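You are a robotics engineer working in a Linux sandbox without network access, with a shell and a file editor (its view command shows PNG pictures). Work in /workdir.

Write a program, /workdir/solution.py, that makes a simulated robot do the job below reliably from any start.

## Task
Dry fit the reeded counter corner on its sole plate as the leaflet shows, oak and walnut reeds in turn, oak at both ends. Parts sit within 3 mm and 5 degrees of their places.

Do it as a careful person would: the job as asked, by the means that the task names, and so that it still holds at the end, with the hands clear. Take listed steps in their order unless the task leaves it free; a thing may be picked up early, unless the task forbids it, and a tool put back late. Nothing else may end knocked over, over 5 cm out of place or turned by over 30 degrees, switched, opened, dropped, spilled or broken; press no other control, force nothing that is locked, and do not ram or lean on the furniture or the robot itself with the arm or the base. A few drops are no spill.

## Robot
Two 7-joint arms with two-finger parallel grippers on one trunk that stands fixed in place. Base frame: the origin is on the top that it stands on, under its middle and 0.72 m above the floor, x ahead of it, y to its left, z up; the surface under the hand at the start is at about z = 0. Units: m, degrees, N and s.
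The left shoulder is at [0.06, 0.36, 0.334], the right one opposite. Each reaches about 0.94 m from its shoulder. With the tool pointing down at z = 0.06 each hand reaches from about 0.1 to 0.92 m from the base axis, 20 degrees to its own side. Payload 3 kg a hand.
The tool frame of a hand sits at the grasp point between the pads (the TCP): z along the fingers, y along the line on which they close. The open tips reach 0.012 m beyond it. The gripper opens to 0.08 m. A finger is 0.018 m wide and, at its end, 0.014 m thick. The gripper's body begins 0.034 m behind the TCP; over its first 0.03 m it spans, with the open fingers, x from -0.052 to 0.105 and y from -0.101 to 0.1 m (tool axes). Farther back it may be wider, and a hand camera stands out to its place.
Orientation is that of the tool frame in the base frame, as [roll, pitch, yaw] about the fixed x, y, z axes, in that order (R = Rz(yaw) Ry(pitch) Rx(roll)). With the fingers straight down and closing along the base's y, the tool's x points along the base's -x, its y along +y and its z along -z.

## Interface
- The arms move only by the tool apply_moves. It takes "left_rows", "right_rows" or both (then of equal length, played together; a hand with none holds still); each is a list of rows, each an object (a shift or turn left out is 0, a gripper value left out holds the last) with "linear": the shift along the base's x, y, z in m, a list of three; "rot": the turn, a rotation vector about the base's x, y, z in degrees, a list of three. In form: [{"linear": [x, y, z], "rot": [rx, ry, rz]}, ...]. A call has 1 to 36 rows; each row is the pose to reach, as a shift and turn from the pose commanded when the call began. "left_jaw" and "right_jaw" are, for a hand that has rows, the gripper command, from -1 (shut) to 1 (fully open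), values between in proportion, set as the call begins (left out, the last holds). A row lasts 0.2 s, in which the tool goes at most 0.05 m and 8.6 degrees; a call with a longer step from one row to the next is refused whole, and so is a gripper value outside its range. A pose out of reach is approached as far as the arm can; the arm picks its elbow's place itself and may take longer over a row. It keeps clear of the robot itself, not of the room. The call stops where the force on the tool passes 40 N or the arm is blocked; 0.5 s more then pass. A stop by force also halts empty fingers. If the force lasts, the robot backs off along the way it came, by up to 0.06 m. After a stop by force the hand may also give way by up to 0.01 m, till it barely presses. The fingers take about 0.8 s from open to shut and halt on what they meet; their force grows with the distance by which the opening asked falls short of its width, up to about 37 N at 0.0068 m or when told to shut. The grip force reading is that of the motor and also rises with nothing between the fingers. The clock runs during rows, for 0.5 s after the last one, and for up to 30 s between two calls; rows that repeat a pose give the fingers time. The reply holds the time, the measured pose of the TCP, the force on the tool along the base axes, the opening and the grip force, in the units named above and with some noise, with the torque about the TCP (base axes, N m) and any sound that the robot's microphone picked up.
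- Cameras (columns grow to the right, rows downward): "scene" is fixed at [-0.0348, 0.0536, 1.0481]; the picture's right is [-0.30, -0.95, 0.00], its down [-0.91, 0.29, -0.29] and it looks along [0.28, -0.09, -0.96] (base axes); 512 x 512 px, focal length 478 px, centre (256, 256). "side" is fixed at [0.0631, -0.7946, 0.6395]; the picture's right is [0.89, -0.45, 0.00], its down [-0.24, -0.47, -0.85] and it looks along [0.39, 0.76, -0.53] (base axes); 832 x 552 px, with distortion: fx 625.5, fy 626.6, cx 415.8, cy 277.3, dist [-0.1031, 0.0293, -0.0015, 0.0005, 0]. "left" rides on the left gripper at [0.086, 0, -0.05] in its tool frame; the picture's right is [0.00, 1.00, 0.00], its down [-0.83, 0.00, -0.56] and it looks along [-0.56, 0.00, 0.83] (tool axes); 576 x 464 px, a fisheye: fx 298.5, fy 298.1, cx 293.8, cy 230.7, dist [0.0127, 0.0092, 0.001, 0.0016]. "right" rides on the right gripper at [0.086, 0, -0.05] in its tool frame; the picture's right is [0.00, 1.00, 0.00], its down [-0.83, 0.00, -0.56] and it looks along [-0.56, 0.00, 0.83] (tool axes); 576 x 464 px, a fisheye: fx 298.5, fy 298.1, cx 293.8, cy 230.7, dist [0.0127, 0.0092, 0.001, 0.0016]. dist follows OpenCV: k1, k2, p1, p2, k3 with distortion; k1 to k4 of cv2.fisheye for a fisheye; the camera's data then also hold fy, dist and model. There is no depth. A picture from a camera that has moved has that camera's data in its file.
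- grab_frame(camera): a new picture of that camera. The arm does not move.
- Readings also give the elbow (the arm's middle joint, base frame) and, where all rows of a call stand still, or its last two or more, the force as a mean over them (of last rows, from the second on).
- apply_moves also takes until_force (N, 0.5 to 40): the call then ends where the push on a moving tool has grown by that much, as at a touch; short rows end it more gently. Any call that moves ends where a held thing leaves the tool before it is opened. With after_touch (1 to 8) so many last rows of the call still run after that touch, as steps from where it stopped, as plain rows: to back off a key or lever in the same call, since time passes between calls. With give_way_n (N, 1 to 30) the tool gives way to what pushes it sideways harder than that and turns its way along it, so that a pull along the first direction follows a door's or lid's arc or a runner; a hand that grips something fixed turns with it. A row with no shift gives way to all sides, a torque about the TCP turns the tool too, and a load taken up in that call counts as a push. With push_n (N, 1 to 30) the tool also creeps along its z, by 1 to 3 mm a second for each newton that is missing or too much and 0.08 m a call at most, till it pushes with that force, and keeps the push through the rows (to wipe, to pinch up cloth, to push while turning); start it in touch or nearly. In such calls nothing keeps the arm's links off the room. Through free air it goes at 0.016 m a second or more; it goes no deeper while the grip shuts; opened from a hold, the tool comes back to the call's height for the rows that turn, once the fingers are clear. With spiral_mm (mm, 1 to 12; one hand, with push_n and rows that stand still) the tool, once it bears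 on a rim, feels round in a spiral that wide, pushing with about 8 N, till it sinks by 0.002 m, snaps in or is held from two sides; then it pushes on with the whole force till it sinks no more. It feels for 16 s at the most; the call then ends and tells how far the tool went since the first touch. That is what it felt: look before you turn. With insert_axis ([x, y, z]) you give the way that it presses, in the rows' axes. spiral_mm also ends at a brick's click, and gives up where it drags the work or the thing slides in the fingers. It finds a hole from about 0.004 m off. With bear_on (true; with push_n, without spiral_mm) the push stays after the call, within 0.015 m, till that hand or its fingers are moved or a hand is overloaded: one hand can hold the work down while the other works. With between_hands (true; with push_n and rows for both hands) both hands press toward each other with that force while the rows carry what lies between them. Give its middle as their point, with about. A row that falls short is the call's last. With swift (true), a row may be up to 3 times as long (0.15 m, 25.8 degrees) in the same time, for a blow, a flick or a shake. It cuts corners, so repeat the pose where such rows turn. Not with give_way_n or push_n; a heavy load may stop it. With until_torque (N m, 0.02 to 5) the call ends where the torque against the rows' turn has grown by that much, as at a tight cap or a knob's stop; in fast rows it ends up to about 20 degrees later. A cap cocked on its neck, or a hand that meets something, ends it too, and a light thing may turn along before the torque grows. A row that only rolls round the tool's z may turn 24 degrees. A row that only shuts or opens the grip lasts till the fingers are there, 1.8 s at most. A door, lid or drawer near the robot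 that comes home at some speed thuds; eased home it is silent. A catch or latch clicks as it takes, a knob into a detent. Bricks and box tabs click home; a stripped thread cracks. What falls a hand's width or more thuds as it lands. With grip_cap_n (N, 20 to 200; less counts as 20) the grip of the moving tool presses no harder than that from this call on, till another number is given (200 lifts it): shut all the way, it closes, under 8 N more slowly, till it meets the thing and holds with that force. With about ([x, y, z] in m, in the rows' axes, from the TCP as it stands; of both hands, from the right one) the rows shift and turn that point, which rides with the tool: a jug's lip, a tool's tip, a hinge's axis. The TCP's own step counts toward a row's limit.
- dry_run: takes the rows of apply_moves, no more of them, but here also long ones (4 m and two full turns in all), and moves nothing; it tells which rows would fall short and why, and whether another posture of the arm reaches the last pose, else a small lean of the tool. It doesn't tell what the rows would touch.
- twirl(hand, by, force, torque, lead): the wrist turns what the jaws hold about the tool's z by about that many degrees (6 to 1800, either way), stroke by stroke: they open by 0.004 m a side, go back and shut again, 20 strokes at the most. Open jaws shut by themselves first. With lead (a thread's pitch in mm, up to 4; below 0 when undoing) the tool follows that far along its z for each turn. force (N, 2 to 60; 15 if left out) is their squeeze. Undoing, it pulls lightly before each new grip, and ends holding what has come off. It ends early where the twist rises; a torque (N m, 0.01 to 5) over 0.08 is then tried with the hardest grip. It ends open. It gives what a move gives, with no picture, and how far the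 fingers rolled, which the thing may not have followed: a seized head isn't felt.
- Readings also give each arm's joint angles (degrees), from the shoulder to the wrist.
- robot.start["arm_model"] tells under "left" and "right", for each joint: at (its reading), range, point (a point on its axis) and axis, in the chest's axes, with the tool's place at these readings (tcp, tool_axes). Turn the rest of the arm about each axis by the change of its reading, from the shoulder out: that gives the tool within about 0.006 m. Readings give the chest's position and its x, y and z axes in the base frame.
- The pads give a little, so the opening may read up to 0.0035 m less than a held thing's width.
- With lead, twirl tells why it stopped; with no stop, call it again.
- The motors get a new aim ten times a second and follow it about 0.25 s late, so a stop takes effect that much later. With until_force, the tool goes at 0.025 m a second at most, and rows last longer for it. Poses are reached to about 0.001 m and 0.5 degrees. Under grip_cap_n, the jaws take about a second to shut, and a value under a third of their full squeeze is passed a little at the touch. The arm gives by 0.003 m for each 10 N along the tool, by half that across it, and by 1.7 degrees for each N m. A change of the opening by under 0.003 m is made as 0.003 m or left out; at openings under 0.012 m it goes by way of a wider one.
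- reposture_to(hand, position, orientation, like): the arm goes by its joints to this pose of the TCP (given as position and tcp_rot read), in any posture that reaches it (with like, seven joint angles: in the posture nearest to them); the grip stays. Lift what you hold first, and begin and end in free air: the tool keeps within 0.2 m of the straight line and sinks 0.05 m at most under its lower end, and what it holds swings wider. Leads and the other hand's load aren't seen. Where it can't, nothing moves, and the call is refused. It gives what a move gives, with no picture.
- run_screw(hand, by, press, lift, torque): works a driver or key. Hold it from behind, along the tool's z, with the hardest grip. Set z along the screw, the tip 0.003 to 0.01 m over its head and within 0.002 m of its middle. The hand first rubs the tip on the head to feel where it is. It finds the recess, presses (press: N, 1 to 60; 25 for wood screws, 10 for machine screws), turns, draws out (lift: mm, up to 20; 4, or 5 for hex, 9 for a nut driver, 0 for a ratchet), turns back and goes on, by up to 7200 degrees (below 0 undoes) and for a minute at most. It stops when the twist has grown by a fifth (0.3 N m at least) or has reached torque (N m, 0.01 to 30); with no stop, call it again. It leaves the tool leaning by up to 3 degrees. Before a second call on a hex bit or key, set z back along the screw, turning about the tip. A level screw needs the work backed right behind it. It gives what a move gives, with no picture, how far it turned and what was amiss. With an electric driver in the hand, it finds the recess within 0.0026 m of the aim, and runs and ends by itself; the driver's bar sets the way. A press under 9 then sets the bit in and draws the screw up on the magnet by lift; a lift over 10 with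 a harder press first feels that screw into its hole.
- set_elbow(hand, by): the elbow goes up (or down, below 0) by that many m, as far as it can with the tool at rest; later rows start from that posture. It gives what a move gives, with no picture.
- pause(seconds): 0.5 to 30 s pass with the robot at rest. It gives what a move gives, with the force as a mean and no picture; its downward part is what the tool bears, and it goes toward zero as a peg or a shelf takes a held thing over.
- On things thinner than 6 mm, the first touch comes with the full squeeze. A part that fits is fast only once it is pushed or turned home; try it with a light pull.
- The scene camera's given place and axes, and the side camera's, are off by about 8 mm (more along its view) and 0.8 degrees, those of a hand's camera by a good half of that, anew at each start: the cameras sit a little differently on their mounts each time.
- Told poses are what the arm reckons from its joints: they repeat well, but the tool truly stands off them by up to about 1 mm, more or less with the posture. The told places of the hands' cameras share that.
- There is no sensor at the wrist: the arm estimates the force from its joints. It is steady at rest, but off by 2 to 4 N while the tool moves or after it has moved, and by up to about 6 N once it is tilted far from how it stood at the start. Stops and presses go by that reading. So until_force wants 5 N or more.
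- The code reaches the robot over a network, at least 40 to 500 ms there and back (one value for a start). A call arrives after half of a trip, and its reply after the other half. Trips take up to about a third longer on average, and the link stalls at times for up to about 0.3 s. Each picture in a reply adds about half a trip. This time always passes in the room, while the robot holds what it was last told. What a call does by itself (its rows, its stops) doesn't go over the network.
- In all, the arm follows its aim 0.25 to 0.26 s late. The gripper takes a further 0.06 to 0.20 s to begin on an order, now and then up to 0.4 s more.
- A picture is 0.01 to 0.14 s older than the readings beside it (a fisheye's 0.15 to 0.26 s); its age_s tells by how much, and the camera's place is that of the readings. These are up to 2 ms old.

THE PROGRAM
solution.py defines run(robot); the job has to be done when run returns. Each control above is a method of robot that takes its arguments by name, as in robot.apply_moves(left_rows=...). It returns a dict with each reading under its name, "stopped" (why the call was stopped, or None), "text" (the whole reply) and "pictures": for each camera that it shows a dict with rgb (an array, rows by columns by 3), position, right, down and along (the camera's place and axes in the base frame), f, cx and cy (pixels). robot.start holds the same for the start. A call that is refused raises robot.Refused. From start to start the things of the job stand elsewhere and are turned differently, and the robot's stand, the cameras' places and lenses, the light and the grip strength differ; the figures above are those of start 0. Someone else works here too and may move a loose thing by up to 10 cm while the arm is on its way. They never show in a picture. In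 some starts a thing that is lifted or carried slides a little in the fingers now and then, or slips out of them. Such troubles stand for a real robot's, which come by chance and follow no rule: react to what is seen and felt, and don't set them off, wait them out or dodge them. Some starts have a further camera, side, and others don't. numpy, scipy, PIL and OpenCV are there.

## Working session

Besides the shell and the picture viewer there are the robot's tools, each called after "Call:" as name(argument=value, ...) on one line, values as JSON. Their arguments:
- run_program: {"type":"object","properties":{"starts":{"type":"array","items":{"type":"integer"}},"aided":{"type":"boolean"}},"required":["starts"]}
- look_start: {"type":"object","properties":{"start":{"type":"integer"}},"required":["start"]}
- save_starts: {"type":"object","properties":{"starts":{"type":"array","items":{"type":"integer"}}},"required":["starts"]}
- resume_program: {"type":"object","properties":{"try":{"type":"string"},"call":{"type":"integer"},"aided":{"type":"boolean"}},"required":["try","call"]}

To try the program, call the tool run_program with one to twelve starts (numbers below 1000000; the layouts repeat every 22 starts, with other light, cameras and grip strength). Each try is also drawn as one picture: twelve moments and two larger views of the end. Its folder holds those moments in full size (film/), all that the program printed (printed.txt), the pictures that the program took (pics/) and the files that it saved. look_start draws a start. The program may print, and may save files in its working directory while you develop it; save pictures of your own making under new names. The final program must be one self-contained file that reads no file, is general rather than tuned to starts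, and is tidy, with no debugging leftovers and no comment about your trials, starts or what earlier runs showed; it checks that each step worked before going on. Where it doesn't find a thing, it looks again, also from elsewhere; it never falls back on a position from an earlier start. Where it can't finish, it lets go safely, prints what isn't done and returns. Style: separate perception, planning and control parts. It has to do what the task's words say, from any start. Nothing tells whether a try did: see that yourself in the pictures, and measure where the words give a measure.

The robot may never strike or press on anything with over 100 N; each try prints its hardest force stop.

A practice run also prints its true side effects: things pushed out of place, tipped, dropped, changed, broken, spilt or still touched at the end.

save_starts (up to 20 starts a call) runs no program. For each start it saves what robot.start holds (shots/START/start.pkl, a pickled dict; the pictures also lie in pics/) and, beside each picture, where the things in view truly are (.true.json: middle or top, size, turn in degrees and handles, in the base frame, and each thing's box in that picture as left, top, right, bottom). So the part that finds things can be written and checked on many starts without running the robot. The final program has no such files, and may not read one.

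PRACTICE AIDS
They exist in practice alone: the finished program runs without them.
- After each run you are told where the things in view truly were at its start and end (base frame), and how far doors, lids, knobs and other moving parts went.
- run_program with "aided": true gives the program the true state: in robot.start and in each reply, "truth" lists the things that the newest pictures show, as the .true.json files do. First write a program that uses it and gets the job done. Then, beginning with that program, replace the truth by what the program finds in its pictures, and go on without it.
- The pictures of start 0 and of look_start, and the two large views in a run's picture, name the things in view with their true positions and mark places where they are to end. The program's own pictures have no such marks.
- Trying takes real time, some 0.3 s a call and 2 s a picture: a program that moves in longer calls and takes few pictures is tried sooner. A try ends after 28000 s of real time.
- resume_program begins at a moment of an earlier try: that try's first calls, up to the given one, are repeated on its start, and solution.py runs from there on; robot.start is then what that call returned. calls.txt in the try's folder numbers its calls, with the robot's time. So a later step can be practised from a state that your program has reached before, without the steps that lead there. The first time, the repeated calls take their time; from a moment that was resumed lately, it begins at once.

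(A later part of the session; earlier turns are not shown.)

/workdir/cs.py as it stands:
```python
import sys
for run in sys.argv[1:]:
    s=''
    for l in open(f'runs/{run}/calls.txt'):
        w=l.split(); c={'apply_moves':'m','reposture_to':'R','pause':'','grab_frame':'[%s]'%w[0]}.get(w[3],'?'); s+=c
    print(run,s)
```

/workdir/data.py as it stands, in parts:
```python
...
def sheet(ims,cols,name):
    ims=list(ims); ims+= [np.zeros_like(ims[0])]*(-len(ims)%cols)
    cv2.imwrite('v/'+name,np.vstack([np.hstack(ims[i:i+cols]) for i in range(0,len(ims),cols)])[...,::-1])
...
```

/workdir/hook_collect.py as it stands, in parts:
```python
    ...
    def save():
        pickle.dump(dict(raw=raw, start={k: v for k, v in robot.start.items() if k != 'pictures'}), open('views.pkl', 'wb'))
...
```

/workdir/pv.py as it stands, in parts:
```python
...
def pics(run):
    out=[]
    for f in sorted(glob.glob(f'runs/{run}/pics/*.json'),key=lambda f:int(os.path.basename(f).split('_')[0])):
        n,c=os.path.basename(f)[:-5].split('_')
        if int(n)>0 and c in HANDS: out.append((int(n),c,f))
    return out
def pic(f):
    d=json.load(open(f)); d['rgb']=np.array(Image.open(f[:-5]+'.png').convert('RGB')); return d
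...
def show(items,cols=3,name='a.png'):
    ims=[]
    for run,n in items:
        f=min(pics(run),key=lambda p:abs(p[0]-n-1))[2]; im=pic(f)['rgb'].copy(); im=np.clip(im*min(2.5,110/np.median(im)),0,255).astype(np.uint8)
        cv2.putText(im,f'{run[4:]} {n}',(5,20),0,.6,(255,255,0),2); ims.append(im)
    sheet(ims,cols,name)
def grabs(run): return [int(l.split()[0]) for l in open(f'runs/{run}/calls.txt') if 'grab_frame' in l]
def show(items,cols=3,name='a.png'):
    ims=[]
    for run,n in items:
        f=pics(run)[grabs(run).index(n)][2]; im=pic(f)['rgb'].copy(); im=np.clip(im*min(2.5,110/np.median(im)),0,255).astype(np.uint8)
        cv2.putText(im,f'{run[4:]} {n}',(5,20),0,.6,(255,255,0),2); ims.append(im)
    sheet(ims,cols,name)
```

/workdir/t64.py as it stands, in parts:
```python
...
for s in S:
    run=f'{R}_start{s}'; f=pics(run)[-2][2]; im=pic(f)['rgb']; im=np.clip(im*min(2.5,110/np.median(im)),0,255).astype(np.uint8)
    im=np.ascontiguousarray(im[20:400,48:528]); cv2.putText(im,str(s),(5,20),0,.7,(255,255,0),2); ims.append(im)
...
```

View /workdir/v/a.png

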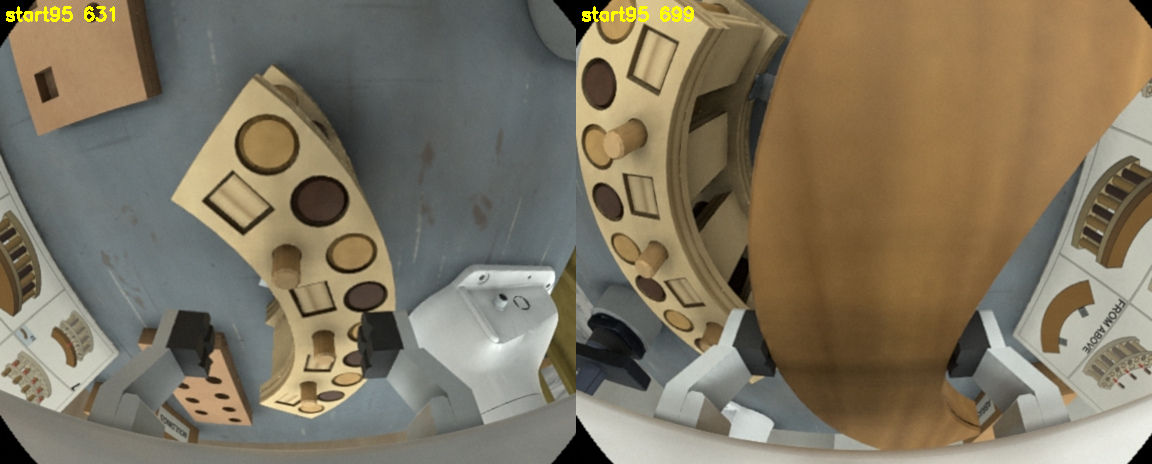

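Call:
run_program(starts=[96,97,98,101,102,103,104,108,109,121,127,137], aided=false)

```text
start 96: the program ran to its end; ended at 950 s after 526 calls; force stops 0; side effects: none; picture: runs/034_start96/film.png
truly, at the start (base frame, m): curved top rib middle [0.211, 0.303, 0.009], turned -81.0 degrees; curved oak cap middle [0.138, -0.176, 0.011], turned 13.0 degrees; oak reed middle [0.447, 0.385, 0.059], turned -96.0 degrees; walnut reed middle [0.441, 0.331, 0.059], turned -96.0 degrees; oak reed middle [0.435, 0.278, 0.059], turned -96.0 degrees; walnut reed middle [0.499, 0.352, 0.059], turned -96.0 degrees; oak reed middle [0.493, 0.298, 0.059], turned -96.0 degrees; walnut reed middle [0.429, 0.224, 0.059], turned -96.0 degrees; oak reed middle [0.487, 0.245, 0.059], turned -96.0 degrees; walnut reed middle [0.481, 0.191, 0.059], turned -96.0 degrees; oak reed middle [0.423, 0.17, 0.059], turned -96.0 degrees; plywood stud middle [0.403, -0.001, 0.02], turned 74.0 degrees; plywood stud middle [0.33, 0.104, 0.053], turned -134.0 degrees; plywood stud middle [0.434, 0.046, 0.051], turned -104.0 degrees; plywood stud middle [0.515, -0.025, 0.051], turned -155.0 degrees; beech dowel middle [0.413, -0.412, 0.014], turned 146.0 degrees
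truly, at the end (base frame, m): curved top rib middle [0.289, 0.05, 0.103], turned -90.0 degrees; curved oak cap middle [0.288, 0.049, 0.123], turned -90.0 degrees; oak reed middle [0.295, -0.062, 0.059], turned -171.0 degrees; walnut reed middle [0.258, 0.02, 0.059], turned -54.0 degrees; oak reed middle [0.266, 0.109, 0.059], turned -114.0 degrees; walnut reed middle [0.278, -0.037, 0.059], turned 112.0 degrees; oak reed middle [0.266, -0.009, 0.059], turned -139.0 degrees; walnut reed middle [0.278, 0.137, 0.059], turned 31.0 degrees; oak reed middle [0.256, 0.05, 0.059], turned -153.0 degrees; walnut reed middle [0.258, 0.08, 0.059], turned -103.0 degrees; oak reed middle [0.295, 0.161, 0.059], turned 143.0 degrees; plywood stud middle [0.31, -0.04, 0.059], turned -54.0 degrees; plywood stud middle [0.31, 0.139, 0.059], turned 54.0 degrees; plywood stud middle [0.285, 0.081, 0.059], turned -102.0 degrees; plywood stud middle [0.285, 0.018, 0.059], turned -78.0 degrees; beech dowel middle [0.281, 0.049, 0.114], turned 120.0 degrees
The corner is dry fitted.

start 97: the program ran to its end; ended at 969 s after 537 calls; force stops 0; side effects: none; picture: runs/034_start97/film.png
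truly, at the start (base frame, m): curved top rib middle [0.243, 0.452, 0.009], turned 74.0 degrees; curved oak cap middle [0.298, -0.366, 0.011], turned 85.0 degrees; oak reed middle [0.455, 0.385, 0.059], turned -101.0 degrees; walnut reed middle [0.445, 0.332, 0.059], turned -101.0 degrees; oak reed middle [0.434, 0.279, 0.059], turned -101.0 degrees; walnut reed middle [0.505, 0.347, 0.059], turned -101.0 degrees; oak reed middle [0.494, 0.294, 0.059], turned -101.0 degrees; walnut reed middle [0.423, 0.226, 0.059], turned -101.0 degrees; oak reed middle [0.484, 0.241, 0.059], turned -101.0 degrees; walnut reed middle [0.473, 0.188, 0.059], turned -101.0 degrees; oak reed middle [0.413, 0.173, 0.059], turned -101.0 degrees; plywood stud middle [0.456, 0.066, 0.051], turned 124.0 degrees; plywood stud middle [0.198, -0.243, 0.051], turned -62.0 degrees; plywood stud middle [0.429, -0.024, 0.051], turned 169.0 degrees; plywood stud middle [0.58, -0.176, 0.009], turned 86.0 degrees; beech dowel middle [0.413, 0.091, 0.014], turned 128.0 degrees
truly, at the end (base frame, m): curved top rib middle [0.289, 0.049, 0.103], turned -90.0 degrees; curved oak cap middle [0.289, 0.049, 0.123], turned -90.0 degrees; oak reed middle [0.266, 0.109, 0.059], turned 125.0 degrees; walnut reed middle [0.258, 0.02, 0.059], turned -122.0 degrees; oak reed middle [0.266, -0.009, 0.059], turned 162.0 degrees; walnut reed middle [0.278, -0.037, 0.059], turned -169.0 degrees; oak reed middle [0.295, 0.162, 0.059], turned -144.0 degrees; walnut reed middle [0.278, 0.137, 0.059], turned 147.0 degrees; oak reed middle [0.295, -0.062, 0.059], turned 168.0 degrees; walnut reed middle [0.258, 0.08, 0.059], turned 162.0 degrees; oak reed middle [0.256, 0.05, 0.059], turned 99.0 degrees; plywood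 stud middle [0.31, -0.04, 0.059], turned 126.0 degrees; plywood stud middle [0.285, 0.018, 0.059], turned 102.0 degrees; plywood stud middle [0.31, 0.139, 0.059], turned 54.0 degrees; plywood stud middle [0.284, 0.081, 0.059], turned 78.0 degrees; beech dowel middle [0.295, 0.111, 0.114], turned 57.0 degrees
Setback: the stud does not seem to sit right.
The corner is dry fitted.

start 98: the program ran to its end; ended at 1424 s after 743 calls; force stops 0; side effects: none; picture: runs/034_start98/film.png
truly, at the start (base frame, m): curved top rib middle [0.169, 0.074, 0.009], turned 89.0 degrees; curved oak cap middle [0.118, -0.574, 0.011], turned 78.0 degrees; oak reed middle [0.376, 0.125, 0.059], turned -84.0 degrees; walnut reed middle [0.381, 0.072, 0.059], turned -84.0 degrees; oak reed middle [0.386, 0.018, 0.059], turned -84.0 degrees; walnut reed middle [0.434, 0.104, 0.059], turned -84.0 degrees; oak reed middle [0.44, 0.05, 0.059], turned -84.0 degrees; walnut reed middle [0.392, -0.036, 0.059], turned -84.0 degrees; oak reed middle [0.445, -0.004, 0.059], turned -84.0 degrees; walnut reed middle [0.45, -0.057, 0.059], turned -84.0 degrees; oak reed middle [0.397, -0.09, 0.059], turned -84.0 degrees; plywood stud middle [0.456, -0.614, 0.051], turned -131.0 degrees; plywood stud middle [0.276, -0.367, 0.051], turned 146.0 degrees; plywood stud middle [0.409, -0.201, 0.051], turned 1.0 degrees; plywood stud middle [0.335, -0.602, 0.051], turned -42.0 degrees; beech dowel middle [0.477, -0.315, 0.014], turned -168.0 degrees
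truly, at the end (base frame, m): curved top rib middle [0.239, -0.15, 0.103], turned -90.0 degrees; curved oak cap middle [0.239, -0.15, 0.123], turned -90.0 degrees; oak reed middle [0.245, -0.262, 0.059], turned -31.0 degrees; walnut reed middle [0.208, -0.18, 0.059], turned -176.0 degrees; oak reed middle [0.216, -0.09, 0.059], turned -119.0 degrees; walnut reed middle [0.228, -0.237, 0.059], turned -115.0 degrees; oak reed middle [0.216, -0.209, 0.059], turned 159.0 degrees; walnut reed middle [0.228, -0.063, 0.059], turned 156.0 degrees; oak reed middle [0.206, -0.15, 0.059], turned 147.0 degrees; walnut reed middle [0.208, -0.119, 0.059], turned 171.0 degrees; oak reed middle [0.245, -0.038, 0.059], turned 102.0 degrees; plywood stud middle [0.235, -0.181, 0.059], turned 102.0 degrees; plywood stud middle [0.26, -0.061, 0.059], turned -126.0 degrees; plywood stud middle [0.26, -0.239, 0.059], turned -54.0 degrees; plywood stud middle [0.235, -0.118, 0.059], turned 78.0 degrees; beech dowel middle [0.244, -0.088, 0.114], turned -65.0 degrees
Setback: the cap does not go in.
Setback: the cap is not where it was.
Setback: the cap does not go in.
The corner is dry fitted.

start 101: the program ran to its end; ended at 1211 s after 686 calls; force stops 0; side effects: none; picture: runs/034_start101/film.png
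truly, at the start (base frame, m): curved top rib middle [0.068, 0.579, 0.009], turned 42.0 degrees; curved oak cap middle [0.183, -0.059, 0.011], turned -98.0 degrees; oak reed middle [0.348, 0.539, 0.059], turned -76.0 degrees; walnut reed middle [0.361, 0.487, 0.059], turned -76.0 degrees; oak reed middle [0.374, 0.435, 0.059], turned -76.0 degrees; walnut reed middle [0.409, 0.527, 0.059], turned -76.0 degrees; oak reed middle [0.422, 0.475, 0.059], turned -76.0 degrees; walnut reed middle [0.388, 0.382, 0.059], turned -76.0 degrees; oak reed middle [0.435, 0.422, 0.059], turned -76.0 degrees; walnut reed middle [0.449, 0.37, 0.059], turned -76.0 degrees; oak reed middle [0.401, 0.33, 0.059], turned -76.0 degrees; plywood stud middle [0.178, 0.199, 0.051], turned 87.0 degrees; plywood stud middle [0.291, 0.234, 0.051], turned 20.0 degrees; plywood stud middle [0.313, 0.062, 0.051], turned -112.0 degrees; plywood stud middle [0.478, -0.184, 0.051], turned -93.0 degrees; beech dowel middle [0.381, 0.132, 0.014], turned -5.0 degrees
truly, at the end (base frame, m): curved top rib middle [0.239, 0.199, 0.103], turned -90.0 degrees; curved oak cap middle [0.24, 0.199, 0.123], turned -90.0 degrees; oak reed middle [0.206, 0.2, 0.059], turned -86.0 degrees; walnut reed middle [0.228, 0.113, 0.059], turned -126.0 degrees; oak reed middle [0.245, 0.088, 0.059], turned 124.0 degrees; walnut reed middle [0.208, 0.17, 0.059], turned -11.0 degrees; oak reed middle [0.216, 0.259, 0.059], turned 11.0 degrees; walnut reed middle [0.228, 0.287, 0.059], turned 146.0 degrees; oak reed middle [0.216, 0.141, 0.059], turned 147.0 degrees; walnut reed middle [0.208, 0.23, 0.059], turned 148.0 degrees; oak reed middle [0.245, 0.312, 0.059], turned 101.0 degrees; plywood stud middle [0.26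, 0.289, 0.059], turned -126.0 degrees; plywood stud middle [0.26, 0.11, 0.059], turned 126.0 degrees; plywood stud middle [0.234, 0.231, 0.059], turned 78.0 degrees; plywood stud middle [0.234, 0.168, 0.059], turned -78.0 degrees; beech dowel middle [0.232, 0.199, 0.114], turned -146.0 degrees
Setback: the walnut reed slipped out of the right hand.
The corner is dry fitted.

start 102: the program ran to its end; ended at 922 s after 533 calls; force stops 0; side effects: none; picture: runs/034_start102/film.png
truly, at the start (base frame, m): curved top rib middle [0.273, 0.146, 0.009], turned -102.0 degrees; curved oak cap middle [0.219, -0.52, 0.011], turned 163.0 degrees; oak reed middle [0.444, 0.246, 0.059], turned -86.0 degrees; walnut reed middle [0.448, 0.192, 0.059], turned -86.0 degrees; oak reed middle [0.451, 0.138, 0.059], turned -86.0 degrees; walnut reed middle [0.502, 0.223, 0.059], turned -86.0 degrees; oak reed middle [0.505, 0.169, 0.059], turned -86.0 degrees; walnut reed middle [0.454, 0.085, 0.059], turned -86.0 degrees; oak reed middle [0.509, 0.115, 0.059], turned -86.0 degrees; walnut reed middle [0.512, 0.061, 0.059], turned -86.0 degrees; oak reed middle [0.458, 0.031, 0.059], turned -86.0 degrees; plywood stud middle [0.486, -0.103, 0.051], turned -144.0 degrees; plywood stud middle [0.52, -0.358, 0.051], turned -137.0 degrees; plywood stud middle [0.532, -0.222, 0.009], turned -14.0 degrees; plywood stud middle [0.347, -0.296, 0.051], turned -71.0 degrees; beech dowel middle [0.499, -0.047, 0.014], turned -59.0 degrees
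truly, at the end (base frame, m): curved top rib middle [0.289, -0.15, 0.103], turned -90.0 degrees; curved oak cap middle [0.289, -0.151, 0.123], turned -90.0 degrees; oak reed middle [0.295, -0.262, 0.059], turned 177.0 degrees; walnut reed middle [0.258, -0.18, 0.059], turned -169.0 degrees; oak reed middle [0.266, -0.091, 0.059], turned 125.0 degrees; walnut reed middle [0.279, -0.237, 0.059], turned -145.0 degrees; oak reed middle [0.266, -0.209, 0.059], turned -169.0 degrees; walnut reed middle [0.278, -0.064, 0.059], turned 152.0 degrees; oak reed middle [0.256, -0.15, 0.059], turned 143.0 degrees; walnut reed middle [0.258, -0.12, 0.059], turned 174.0 degrees; oak reed middle [0.295, -0.038, 0.059], turned -79.0 degrees; plywood stud middle [0.31, -0.24, 0.059], turned 126.0 degrees; plywood stud middle [0.285, -0.118, 0.059], turned -102.0 degrees; plywood stud middle [0.285, -0.182, 0.059], turned 102.0 degrees; plywood stud middle [0.31, -0.061, 0.059], turned 54.0 degrees; beech dowel middle [0.295, -0.212, 0.114], turned -124.0 degrees
The corner is dry fitted.

start 103: the program ran to its end; ended at 1077 s after 608 calls; force stops 0; side effects: none; picture: runs/034_start103/film.png
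truly, at the start (base frame, m): curved top rib middle [0.201, 0.538, 0.009], turned -35.0 degrees; curved oak cap middle [0.15, 0.127, 0.011], turned 76.0 degrees; oak reed middle [0.43, 0.471, 0.059], turned -97.0 degrees; walnut reed middle [0.424, 0.417, 0.059], turned -97.0 degrees; oak reed middle [0.417, 0.364, 0.059], turned -97.0 degrees; walnut reed middle [0.482, 0.438, 0.059], turned -97.0 degrees; oak reed middle [0.476, 0.384, 0.059], turned -97.0 degrees; walnut reed middle [0.411, 0.31, 0.059], turned -97.0 degrees; oak reed middle [0.469, 0.33, 0.059], turned -97.0 degrees; walnut reed middle [0.463, 0.277, 0.059], turned -97.0 degrees; oak reed middle [0.404, 0.257, 0.059], turned -97.0 degrees; plywood stud middle [0.38, 0.066, 0.051], turned -85.0 degrees; plywood stud middle [0.319, 0.007, 0.051], turned -98.0 degrees; plywood stud middle [0.494, 0.092, 0.051], turned 104.0 degrees; plywood stud middle [0.538, -0.305, 0.051], turned 55.0 degrees; beech dowel middle [0.453, 0.107, 0.014], turned -20.0 degrees
truly, at the end (base frame, m): curved top rib middle [0.289, 0.151, 0.103], turned -90.0 degrees; curved oak cap middle [0.289, 0.151, 0.123], turned -90.0 degrees; oak reed middle [0.256, 0.15, 0.059], turned 171.0 degrees; walnut reed middle [0.278, 0.063, 0.059], turned 113.0 degrees; oak reed middle [0.266, 0.091, 0.059], turned 121.0 degrees; walnut reed middle [0.258, 0.12, 0.059], turned 99.0 degrees; oak reed middle [0.265, 0.209, 0.059], turned -78.0 degrees; walnut reed middle [0.278, 0.237, 0.059], turned 146.0 degrees; oak reed middle [0.295, 0.038, 0.059], turned -171.0 degrees; walnut reed middle [0.258, 0.18, 0.059], turned 171.0 degrees; oak reed middle [0.295, 0.262, 0.059], turned 95.0 degrees; plywood stud middle [0.31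, 0.061, 0.059], turned -54.0 degrees; plywood stud middle [0.31, 0.24, 0.059], turned 54.0 degrees; plywood stud middle [0.284, 0.182, 0.059], turned -102.0 degrees; plywood stud middle [0.284, 0.118, 0.059], turned 102.0 degrees; beech dowel middle [0.295, 0.089, 0.114], turned -174.0 degrees
Setback: the walnut reed slipped out of the right hand.
Setback: the dowel slipped out of the right hand.
The corner is dry fitted.

start 104: the program ran to its end; ended at 966 s after 535 calls; force stops 0; side effects: none; picture: runs/034_start104/film.png
truly, at the start (base frame, m): curved top rib middle [0.222, 0.583, 0.009], turned 36.0 degrees; curved oak cap middle [0.29, -0.178, 0.011], turned -91.0 degrees; oak reed middle [0.407, 0.513, 0.059], turned -84.0 degrees; walnut reed middle [0.413, 0.459, 0.059], turned -84.0 degrees; oak reed middle [0.419, 0.405, 0.059], turned -84.0 degrees; walnut reed middle [0.466, 0.492, 0.059], turned -84.0 degrees; oak reed middle [0.472, 0.438, 0.059], turned -84.0 degrees; walnut reed middle [0.425, 0.352, 0.059], turned -84.0 degrees; oak reed middle [0.478, 0.385, 0.059], turned -84.0 degrees; walnut reed middle [0.483, 0.331, 0.059], turned -84.0 degrees; oak reed middle [0.431, 0.298, 0.059], turned -84.0 degrees; plywood stud middle [0.331, 0.003, 0.051], turned -169.0 degrees; plywood stud middle [0.421, 0.161, 0.051], turned -53.0 degrees; plywood stud middle [0.488, 0.078, 0.051], turned 142.0 degrees; plywood stud middle [0.518, -0.142, 0.051], turned -137.0 degrees; beech dowel middle [0.439, 0.085, 0.014], turned 170.0 degrees
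truly, at the end (base frame, m): curved top rib middle [0.289, 0.15, 0.103], turned -90.0 degrees; curved oak cap middle [0.289, 0.149, 0.123], turned -90.0 degrees; oak reed middle [0.265, 0.209, 0.059], turned -171.0 degrees; walnut reed middle [0.258, 0.18, 0.059], turned -126.0 degrees; oak reed middle [0.266, 0.091, 0.059], turned 126.0 degrees; walnut reed middle [0.278, 0.237, 0.059], turned -107.0 degrees; oak reed middle [0.255, 0.15, 0.059], turned 171.0 degrees; walnut reed middle [0.278, 0.063, 0.059], turned -120.0 degrees; oak reed middle [0.295, 0.038, 0.059], turned 33.0 degrees; walnut reed middle [0.258, 0.12, 0.059], turned -103.0 degrees; oak reed middle [0.295, 0.261, 0.059], turned 121.0 degrees; plywood stud middle [0.31, 0.24, 0.059], turned 54.0 degrees; plywood stud middle [0.31, 0.06, 0.059], turned -54.0 degrees; plywood stud middle [0.284, 0.182, 0.059], turned -102.0 degrees; plywood stud middle [0.284, 0.118, 0.059], turned -78.0 degrees; beech dowel middle [0.294, 0.211, 0.114], turned 132.0 degrees
Setback: the top rib is not where it was.
The corner is dry fitted.

start 108: the program ran to its end; ended at 1737 s after 719 calls; force stops 0; side effects: none; picture: runs/034_start108/film.png
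truly, at the start (base frame, m): curved top rib middle [0.286, 0.158, 0.009], turned 117.0 degrees; curved oak cap middle [0.127, -0.555, 0.011], turned -177.0 degrees; oak reed middle [0.458, 0.101, 0.059], turned -96.0 degrees; walnut reed middle [0.453, 0.047, 0.059], turned -96.0 degrees; oak reed middle [0.448, -0.006, 0.059], turned -96.0 degrees; walnut reed middle [0.511, 0.069, 0.059], turned -96.0 degrees; oak reed middle [0.506, 0.015, 0.059], turned -96.0 degrees; walnut reed middle [0.443, -0.06, 0.059], turned -96.0 degrees; oak reed middle [0.501, -0.039, 0.059], turned -96.0 degrees; walnut reed middle [0.496, -0.092, 0.059], turned -96.0 degrees; oak reed middle [0.437, -0.114, 0.059], turned -96.0 degrees; plywood stud middle [0.476, -0.616, 0.051], turned -41.0 degrees; plywood stud middle [0.52, -0.546, 0.051], turned -74.0 degrees; plywood stud middle [0.523, -0.3, 0.051], turned 43.0 degrees; plywood stud middle [0.401, -0.247, 0.051], turned 67.0 degrees; beech dowel middle [0.204, -0.222, 0.014], turned 91.0 degrees
truly, at the end (base frame, m): curved top rib middle [0.289, -0.15, 0.103], turned -90.0 degrees; curved oak cap middle [0.29, -0.15, 0.123], turned -90.0 degrees; oak reed middle [0.295, -0.262, 0.059], turned -146.0 degrees; walnut reed middle [0.278, -0.237, 0.059], turned -162.0 degrees; oak reed middle [0.266, -0.091, 0.059], turned 150.0 degrees; walnut reed middle [0.258, -0.18, 0.059], turned -123.0 degrees; oak reed middle [0.265, -0.209, 0.059], turned 174.0 degrees; walnut reed middle [0.278, -0.063, 0.059], turned -104.0 degrees; oak reed middle [0.255, -0.15, 0.059], turned 146.0 degrees; walnut reed middle [0.258, -0.12, 0.059], turned -80.0 degrees; oak reed middle [0.295, -0.038, 0.059], turned 146.0 degrees; plywood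 stud middle [0.31, -0.239, 0.059], turned 126.0 degrees; plywood stud middle [0.285, -0.182, 0.059], turned -78.0 degrees; plywood stud middle [0.284, -0.118, 0.059], turned 78.0 degrees; plywood stud middle [0.31, -0.061, 0.059], turned -126.0 degrees; beech dowel middle [0.295, -0.088, 0.114], turned 80.0 degrees
Setback: the walnut reed is not where it was.
The corner is dry fitted.

start 109: the program ran to its end; ended at 1081 s after 543 calls; force stops 0; side effects: none; picture: runs/034_start109/film.png
truly, at the start (base frame, m): curved top rib middle [0.242, 0.316, 0.009], turned -69.0 degrees; curved oak cap middle [0.298, -0.31, 0.011], turned -98.0 degrees; oak reed middle [0.408, 0.379, 0.059], turned -81.0 degrees; walnut reed middle [0.416, 0.326, 0.059], turned -81.0 degrees; oak reed middle [0.424, 0.273, 0.059], turned -81.0 degrees; walnut reed middle [0.468, 0.361, 0.059], turned -81.0 degrees; oak reed middle [0.476, 0.308, 0.059], turned -81.0 degrees; walnut reed middle [0.432, 0.219, 0.059], turned -81.0 degrees; oak reed middle [0.484, 0.254, 0.059], turned -81.0 degrees; walnut reed middle [0.492, 0.201, 0.059], turned -81.0 degrees; oak reed middle [0.44, 0.166, 0.059], turned -81.0 degrees; plywood stud middle [0.191, -0.012, 0.051], turned -59.0 degrees; plywood stud middle [0.499, 0.02, 0.051], turned 24.0 degrees; plywood stud middle [0.407, -0.01, 0.051], turned -170.0 degrees; plywood stud middle [0.547, -0.287, 0.051], turned 114.0 degrees; beech dowel middle [0.311, 0.086, 0.014], turned -56.0 degrees
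truly, at the end (base frame, m): curved top rib middle [0.289, 0.051, 0.103], turned -90.0 degrees; curved oak cap middle [0.289, 0.05, 0.123], turned -90.0 degrees; oak reed middle [0.295, -0.062, 0.059], turned -77.0 degrees; walnut reed middle [0.259, 0.02, 0.059], turned -101.0 degrees; oak reed middle [0.266, 0.109, 0.059], turned -147.0 degrees; walnut reed middle [0.278, -0.037, 0.059], turned -46.0 degrees; oak reed middle [0.266, -0.009, 0.059], turned -76.0 degrees; walnut reed middle [0.278, 0.137, 0.059], turned 167.0 degrees; oak reed middle [0.255, 0.05, 0.059], turned -35.0 degrees; walnut reed middle [0.258, 0.08, 0.059], turned 174.0 degrees; oak reed middle [0.295, 0.162, 0.059], turned 132.0 degrees; plywood stud middle [0.31, 0.14, 0.059], turned 54.0 degrees; plywood stud middle [0.285, 0.082, 0.059], turned -102.0 degrees; plywood stud middle [0.31, -0.039, 0.059], turned -54.0 degrees; plywood stud middle [0.285, 0.019, 0.059], turned 102.0 degrees; beech dowel middle [0.294, 0.112, 0.114], turned -2.0 degrees
The corner is dry fitted.

start 121: the program ran to its end; ended at 931 s after 533 calls; force stops 0; side effects: none; picture: runs/034_start121/film.png
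truly, at the start (base frame, m): curved top rib middle [0.252, 0.168, 0.009], turned -124.0 degrees; curved oak cap middle [0.289, -0.294, 0.011], turned -94.0 degrees; oak reed middle [0.442, 0.453, 0.059], turned -87.0 degrees; walnut reed middle [0.445, 0.399, 0.059], turned -87.0 degrees; oak reed middle [0.448, 0.345, 0.059], turned -87.0 degrees; walnut reed middle [0.5, 0.429, 0.059], turned -87.0 degrees; oak reed middle [0.502, 0.375, 0.059], turned -87.0 degrees; walnut reed middle [0.451, 0.291, 0.059], turned -87.0 degrees; oak reed middle [0.505, 0.321, 0.059], turned -87.0 degrees; walnut reed middle [0.508, 0.267, 0.059], turned -87.0 degrees; oak reed middle [0.453, 0.237, 0.059], turned -87.0 degrees; plywood stud middle [0.421, 0.123, 0.051], turned 54.0 degrees; plywood stud middle [0.413, -0.432, 0.02], turned 62.0 degrees; plywood stud middle [0.516, -0.015, 0.051], turned 45.0 degrees; plywood stud middle [0.425, -0.005, 0.051], turned 0.0 degrees; beech dowel middle [0.198, -0.309, 0.014], turned -83.0 degrees
truly, at the end (base frame, m): curved top rib middle [0.289, 0.05, 0.103], turned -90.0 degrees; curved oak cap middle [0.289, 0.049, 0.123], turned -90.0 degrees; oak reed middle [0.265, 0.109, 0.059], turned -122.0 degrees; walnut reed middle [0.258, 0.02, 0.059], turned -168.0 degrees; oak reed middle [0.255, 0.05, 0.059], turned 102.0 degrees; walnut reed middle [0.279, -0.037, 0.059], turned -146.0 degrees; oak reed middle [0.295, -0.062, 0.059], turned -124.0 degrees; walnut reed middle [0.278, 0.137, 0.059], turned 168.0 degrees; oak reed middle [0.265, -0.009, 0.059], turned 151.0 degrees; walnut reed middle [0.258, 0.08, 0.059], turned 168.0 degrees; oak reed middle [0.295, 0.162, 0.059], turned 100.0 degrees; plywood stud middle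 [0.311, 0.139, 0.059], turned -126.0 degrees; plywood stud middle [0.31, -0.04, 0.059], turned 126.0 degrees; plywood stud middle [0.284, 0.018, 0.059], turned 102.0 degrees; plywood stud middle [0.285, 0.081, 0.059], turned -102.0 degrees; beech dowel middle [0.294, 0.111, 0.114], turned -124.0 degrees
The corner is dry fitted.

start 127: the program ran to its end; ended at 1635 s after 874 calls; force stops 0; side effects: none; picture: runs/034_start127/film.png
truly, at the start (base frame, m): curved top rib middle [0.131, 0.18, 0.009], turned -11.0 degrees; curved oak cap middle [0.245, -0.491, 0.011], turned 88.0 degrees; oak reed middle [0.393, 0.118, 0.059], turned -101.0 degrees; walnut reed middle [0.383, 0.065, 0.059], turned -101.0 degrees; oak reed middle [0.372, 0.013, 0.059], turned -101.0 degrees; walnut reed middle [0.443, 0.081, 0.059], turned -101.0 degrees; oak reed middle [0.432, 0.028, 0.059], turned -101.0 degrees; walnut reed middle [0.361, -0.04, 0.059], turned -101.0 degrees; oak reed middle [0.421, -0.025, 0.059], turned -101.0 degrees; walnut reed middle [0.411, -0.078, 0.059], turned -101.0 degrees; oak reed middle [0.351, -0.093, 0.059], turned -101.0 degrees; plywood stud middle [0.309, -0.196, 0.051], turned -22.0 degrees; plywood stud middle [0.438, -0.189, 0.051], turned 12.0 degrees; plywood stud middle [0.424, -0.634, 0.051], turned 44.0 degrees; plywood stud middle [0.364, -0.655, 0.051], turned 50.0 degrees; beech dowel middle [0.465, -0.455, 0.014], turned -4.0 degrees
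truly, at the end (base frame, m): curved top rib middle [0.239, -0.2, 0.103], turned -90.0 degrees; curved oak cap middle [0.239, -0.2, 0.123], turned -90.0 degrees; oak reed middle [0.245, -0.312, 0.059], turned 164.0 degrees; walnut reed middle [0.208, -0.23, 0.059], turned -125.0 degrees; oak reed middle [0.216, -0.141, 0.059], turned 124.0 degrees; walnut reed middle [0.228, -0.287, 0.059], turned -127.0 degrees; oak reed middle [0.216, -0.259, 0.059], turned 34.0 degrees; walnut reed middle [0.228, -0.113, 0.059], turned 149.0 degrees; oak reed middle [0.206, -0.2, 0.059], turned -125.0 degrees; walnut reed middle [0.208, -0.17, 0.059], turned 167.0 degrees; oak reed middle [0.245, -0.089, 0.059], turned 127.0 degrees; plywood stud middle [0.26, -0.111, 0.059], turned -126.0 degrees; plywood stud middle [0.26, -0.289, 0.059], turned -54.0 degrees; plywood stud middle [0.235, -0.232, 0.059], turned -78.0 degrees; plywood stud middle [0.235, -0.169, 0.059], turned 78.0 degrees; beech dowel middle [0.231, -0.2, 0.114], turned 11.0 degrees
Setback: the cap is not where it was.
Setback: the dowel is not where it was.
Setback: the dowel is not where it was.
Setback: the dowel is not where it was.
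Setback: the dowel is not where it was.
Setback: the dowel is not where it was.
Setback: the dowel is not where it was.
Setback: the dowel is not where it was.
The corner is dry fitted.

start 137: the program ran to its end; ended at 920 s after 515 calls; force stops 0; side effects: none; picture: runs/034_start137/film.png
truly, at the start (base frame, m): curved top rib middle [0.144, 0.133, 0.009], turned -5.0 degrees; curved oak cap middle [0.239, -0.374, 0.011], turned 100.0 degrees; oak reed middle [0.423, 0.286, 0.059], turned -93.0 degrees; walnut reed middle [0.421, 0.232, 0.059], turned -93.0 degrees; oak reed middle [0.418, 0.178, 0.059], turned -93.0 degrees; walnut reed middle [0.478, 0.256, 0.059], turned -93.0 degrees; oak reed middle [0.475, 0.202, 0.059], turned -93.0 degrees; walnut reed middle [0.415, 0.124, 0.059], turned -93.0 degrees; oak reed middle [0.473, 0.148, 0.059], turned -93.0 degrees; walnut reed middle [0.47, 0.094, 0.059], turned -93.0 degrees; oak reed middle [0.413, 0.07, 0.059], turned -93.0 degrees; plywood stud middle [0.521, -0.228, 0.051], turned -75.0 degrees; plywood stud middle [0.285, -0.232, 0.02], turned 81.0 degrees; plywood stud middle [0.528, -0.486, 0.051], turned 156.0 degrees; plywood stud middle [0.334, -0.193, 0.051], turned -145.0 degrees; beech dowel middle [0.516, 0.004, 0.014], turned 81.0 degrees
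truly, at the end (base frame, m): curved top rib middle [0.289, -0.05, 0.103], turned -90.0 degrees; curved oak cap middle [0.289, -0.05, 0.123], turned -90.0 degrees; oak reed middle [0.295, -0.162, 0.059], turned -171.0 degrees; walnut reed middle [0.258, -0.08, 0.059], turned -167.0 degrees; oak reed middle [0.266, 0.009, 0.059], turned 123.0 degrees; walnut reed middle [0.278, -0.137, 0.059], turned -102.0 degrees; oak reed middle [0.266, -0.109, 0.059], turned -101.0 degrees; walnut reed middle [0.278, 0.037, 0.059], turned 146.0 degrees; oak reed middle [0.255, -0.05, 0.059], turned 53.0 degrees; walnut reed middle [0.258, -0.02, 0.059], turned -72.0 degrees; oak reed middle [0.295, 0.062, 0.059], turned 98.0 degrees; plywood stud middle [0.285, -0.018, 0.059], turned 78.0 degrees; plywood stud middle [0.31, 0.039, 0.059], turned 54.0 degrees; plywood stud middle [0.284, -0.082, 0.059], turned -78.0 degrees; plywood stud middle [0.31, -0.139, 0.059], turned 126.0 degrees; beech dowel middle [0.295, 0.012, 0.114], turned 85.0 degrees
Setback: the cap is not where it was.
The corner is dry fitted.
```

```bash
cd /workdir && cat > t66.py <<'EOF'
from pv import *
import sys
R=sys.argv[1]; S=[int(s) for s in sys.argv[2:]]
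ims=[]
for s in S:
    run=f'{R}_start{s}'
    f=sorted(glob.glob(f'runs/{run}/film/*.png'))[-1]; im=np.array(Image.open(f).convert('RGB')); h,w=im.shape[:2]; im=im[:,(w-h)//2:(w+h)//2]
    im=np.clip(im*min(2.2,105/np.median(im)),0,255).astype(np.uint8); im=cv2.resize(im,(320,320),interpolation=cv2.INTER_AREA)
    cv2.putText(im,str(s),(5,20),0,.7,(255,255,0),2)
    b=pic(pics(run)[-6 if s not in (98,) else -2][2])['rgb']; b=np.clip(b*min(2.5,110/np.median(b)),0,255).astype(np.uint8)
    ims.append(np.hstack([im,cv2.resize(b,(397,320),interpolation=cv2.INTER_AREA)]))
sheet(ims,3,'a.png')
EOF
python3 t66.py 034 96 97 98 101 102 103 104 108 109 121 127 137; python3 cs.py 034_start98 | tail -c 800; echo; python3 cs.py 034_start127 | tail -c 1500
```

```text
[203]m[206]mmmm[212]Rmm[217]mmmmmm[225]R[228]m[231]mmmmmRm[240]mmmmmmmmRm[252]m[255]mmmmRm[263]mmmmmmmmRm[275]m[278]mmmmRm[286]mmmmmmmmRm[298]m[301]mmmmRmm[310]mmmmmmmmRm[322]m[325]mmmmRmm[334]mmmmmmmmmRm[347]m[350]mmmmRm[358]mmmmmmmmRm[370]m[373]mmmmRm[381]mmmmmmmmRm[393]m[396]mmmmRm[404]mmmmmmmmRm[416]m[419]mmmmRmm[428]mmmmmmmmmRm[441]m[444]mmmmRm[452]mmmmmm[460]RRRR[466]m[469]mmmmRm[477]mmmmmmmm[487]RR[491]m[494]mmmmRm[502]mmmmmm[510]RRRR[516]m[519]mmmm[525]Rmm[530]mmmmmmm[539]mmmmmmmmmmm[552]mmmmmRm[561]mmm[566]RRR[571]R[574]RR[578]R[581]R[584]m[587]mRRR[593]R[596]R[599]R[602]R[605]m[608]mmmm[614]Rmm[619]mmmmmmm[628]mmmmmmm[637]mRmm[643]mmmmmmm[652]mmmmmmm[661]mmmmmRm[670]mmm[675]RRR[680]RRR[685]RR[689]R[692]RR[696]m[699]mmmmRRm[708]mmmmmm[716]R[719]m[722]mmmm[728]Rmm[733]mmmmmm[741]R

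034_start127 mmRR[6]R[9]R[12]RR[16]RRRR[22]R[25]RR[29]R[32]R[35]RR[39]RRR[44]R[47]R[50]R[53]R[56]RRR[61]R[64]RR[68]mRRR[74]m[77]mR[81]R[84]R[87]R[90]RRR[95]m[98]mR[102]m[105]mRRR[111]R[114]R[117]R[120]RRR[125]m[128]mR[132]m[135]mRRR[141]R[144]R[147]R[150]RRR[155]m[158]mR[162]m[165]mRRR[171]R[174]R[177]R[180]RRR[185]m[188]mR[192]m[195]mRRR[201]R[204]R[207]R[210]RRR[215]m[218]mR[222]m[225]mRRR[231]R[234]R[237]R[240]RRR[245]m[248]mR[252]m[255]mRRR[261]R[264]R[267]R[270]RRR[275]m[278]mRRR[284]R[287]R[290]R[293]RRR[298]m[301]mR[305]m[308]mmmmmRm[317]mmm[322]R[325]m[328]mmmmRm[336]mmmmmm[344]R[347]m[350]mmmmRmm[359]mmmmmm[367]mRRR[373]m[376]mmmmRm[384]mmmmmm[392]R[395]m[398]mmmmRm[406]mmm[411]RRR[416]m[419]mmmmRmm[428]mmmmmm[436]RRRR[442]m[445]mmmmm[452]Rm[456]mmm[461]RRR[466]m[469]mmmm[475]Rmm[480]mmmmmm[488]R[491]m[494]mmmmmRm[503]mmmmmmmmRm[515]m[518]mmmmRm[526]mmmmmmmmRm[538]m[541]mmmmRmm[550]mmmmmmmmRm[562]m[565]mmmmRmm[574]mmmmmmmmmRm[587]m[590]mmmmRmm[599]mmmmmmmmmRm[612]m[615]mmmmRm[623]mmmmmmmmRm[635]m[638]mmmmRm[646]mmmmmmmmRm[658]m[661]mmmmRmm[670]mmmmmmmmmRm[683]m[686]mmmmRmm[695]mmmmmmmmmRm[708]m[711]mmmmRm[719]mmmmmm[727]RRR[732]m[735]mmmmRm[743]mmm[748]RRR[753]m[756]mmmmRm[764]mmmmmm[772]RRRR[778]m[781]mmmmRRm[790]mmm[795]RRR[800]m[803]mmmmRm[811]mmmmmm[819]RRRR[825]m[828]mmmm[834]RRm[839]mmm[844]RRRR[850]m[853]mmmm[859]Rmm[864]mmmmmm[872]RR
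```

View /workdir/v/a.png

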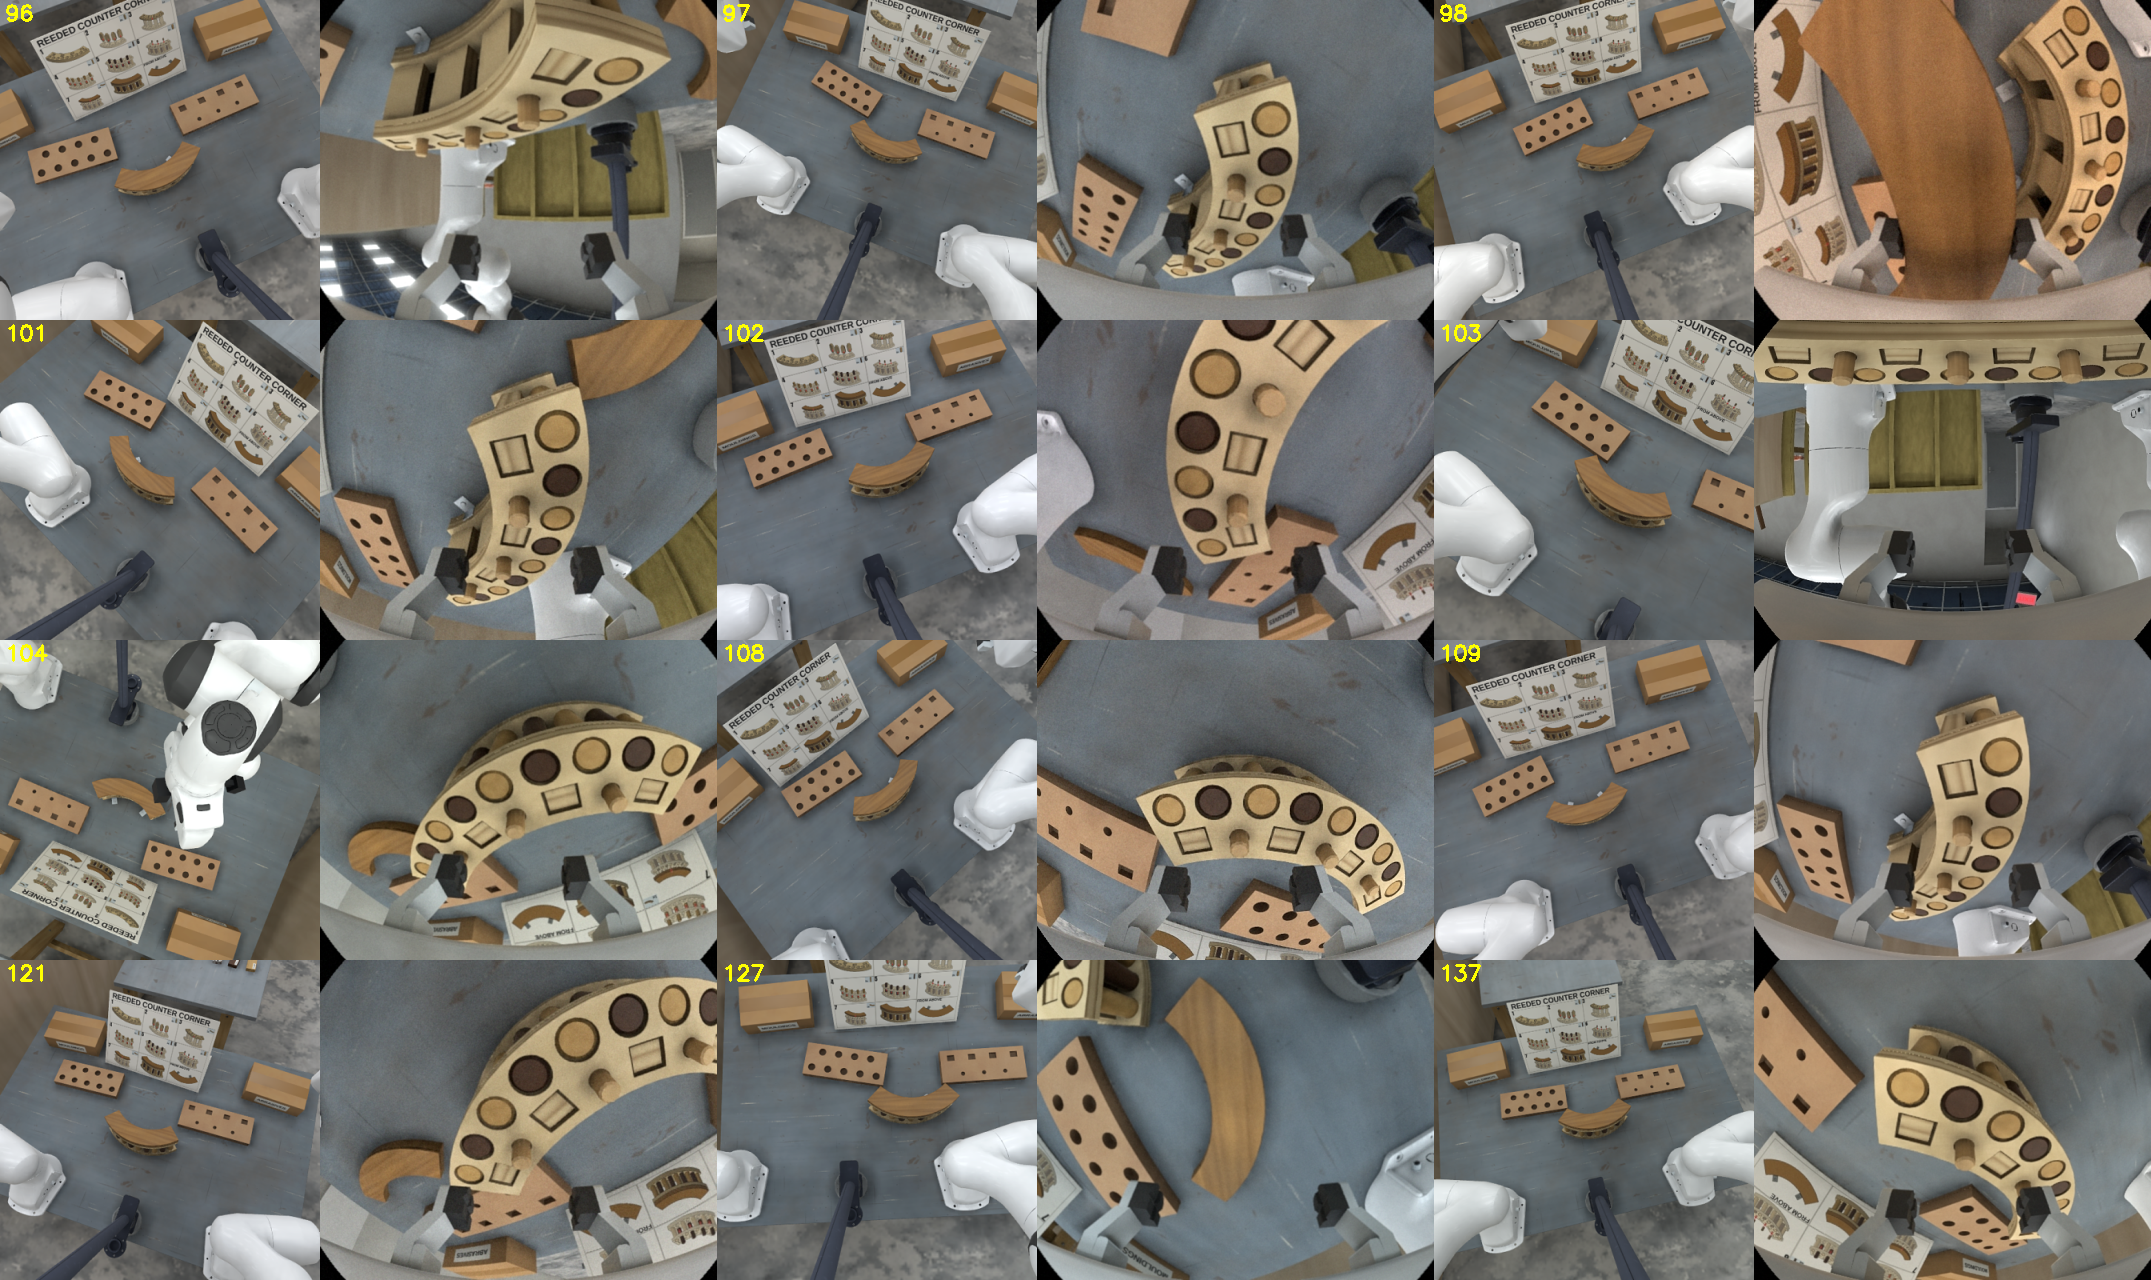

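```bash
cd /workdir && python3 -c "
from pv import *
it=[(f'034_start{s}',grabs(f'034_start{s}')[-2]) for s in (102,104,127,137)]
it+=[('034_start127',n) for n in (98,102,105,111,125,132,135,141,278,298,305,308)]
print(grabs('034_start127')[20:45])
g=grabs('034_start127')
it=[(r,min(grabs(r),key=lambda k:abs(k-n))) for r,n in it]
show(it,4)
im=Image.open('v/a.png'); im.resize((im.width*3//4,im.height*3//4)).save('v/a.png')
g=grabs('034_start98'); print(g[-40:])
it=[('034_start98',min(g,key=lambda k:abs(k-n))) for n in (510,519,525,530,539,552,561,566,608,614,619,628,643,652,670,675)]
show(it,4,'b.png')
im=Image.open('v/b.png'); im.resize((im.width*3//4,im.height*3//4)).save('v/b.png')
"
```

```text
[81, 84, 87, 90, 95, 98, 102, 105, 111, 114, 117, 120, 125, 128, 132, 135, 141, 144, 147, 150, 155, 158, 162, 165, 171]
[525, 530, 539, 552, 561, 566, 571, 574, 578, 581, 584, 587, 593, 596, 599, 602, 605, 608, 614, 619, 628, 637, 643, 652, 661, 670, 675, 680, 685, 689, 692, 696, 699, 708, 716, 719, 722, 728, 733, 741]
```

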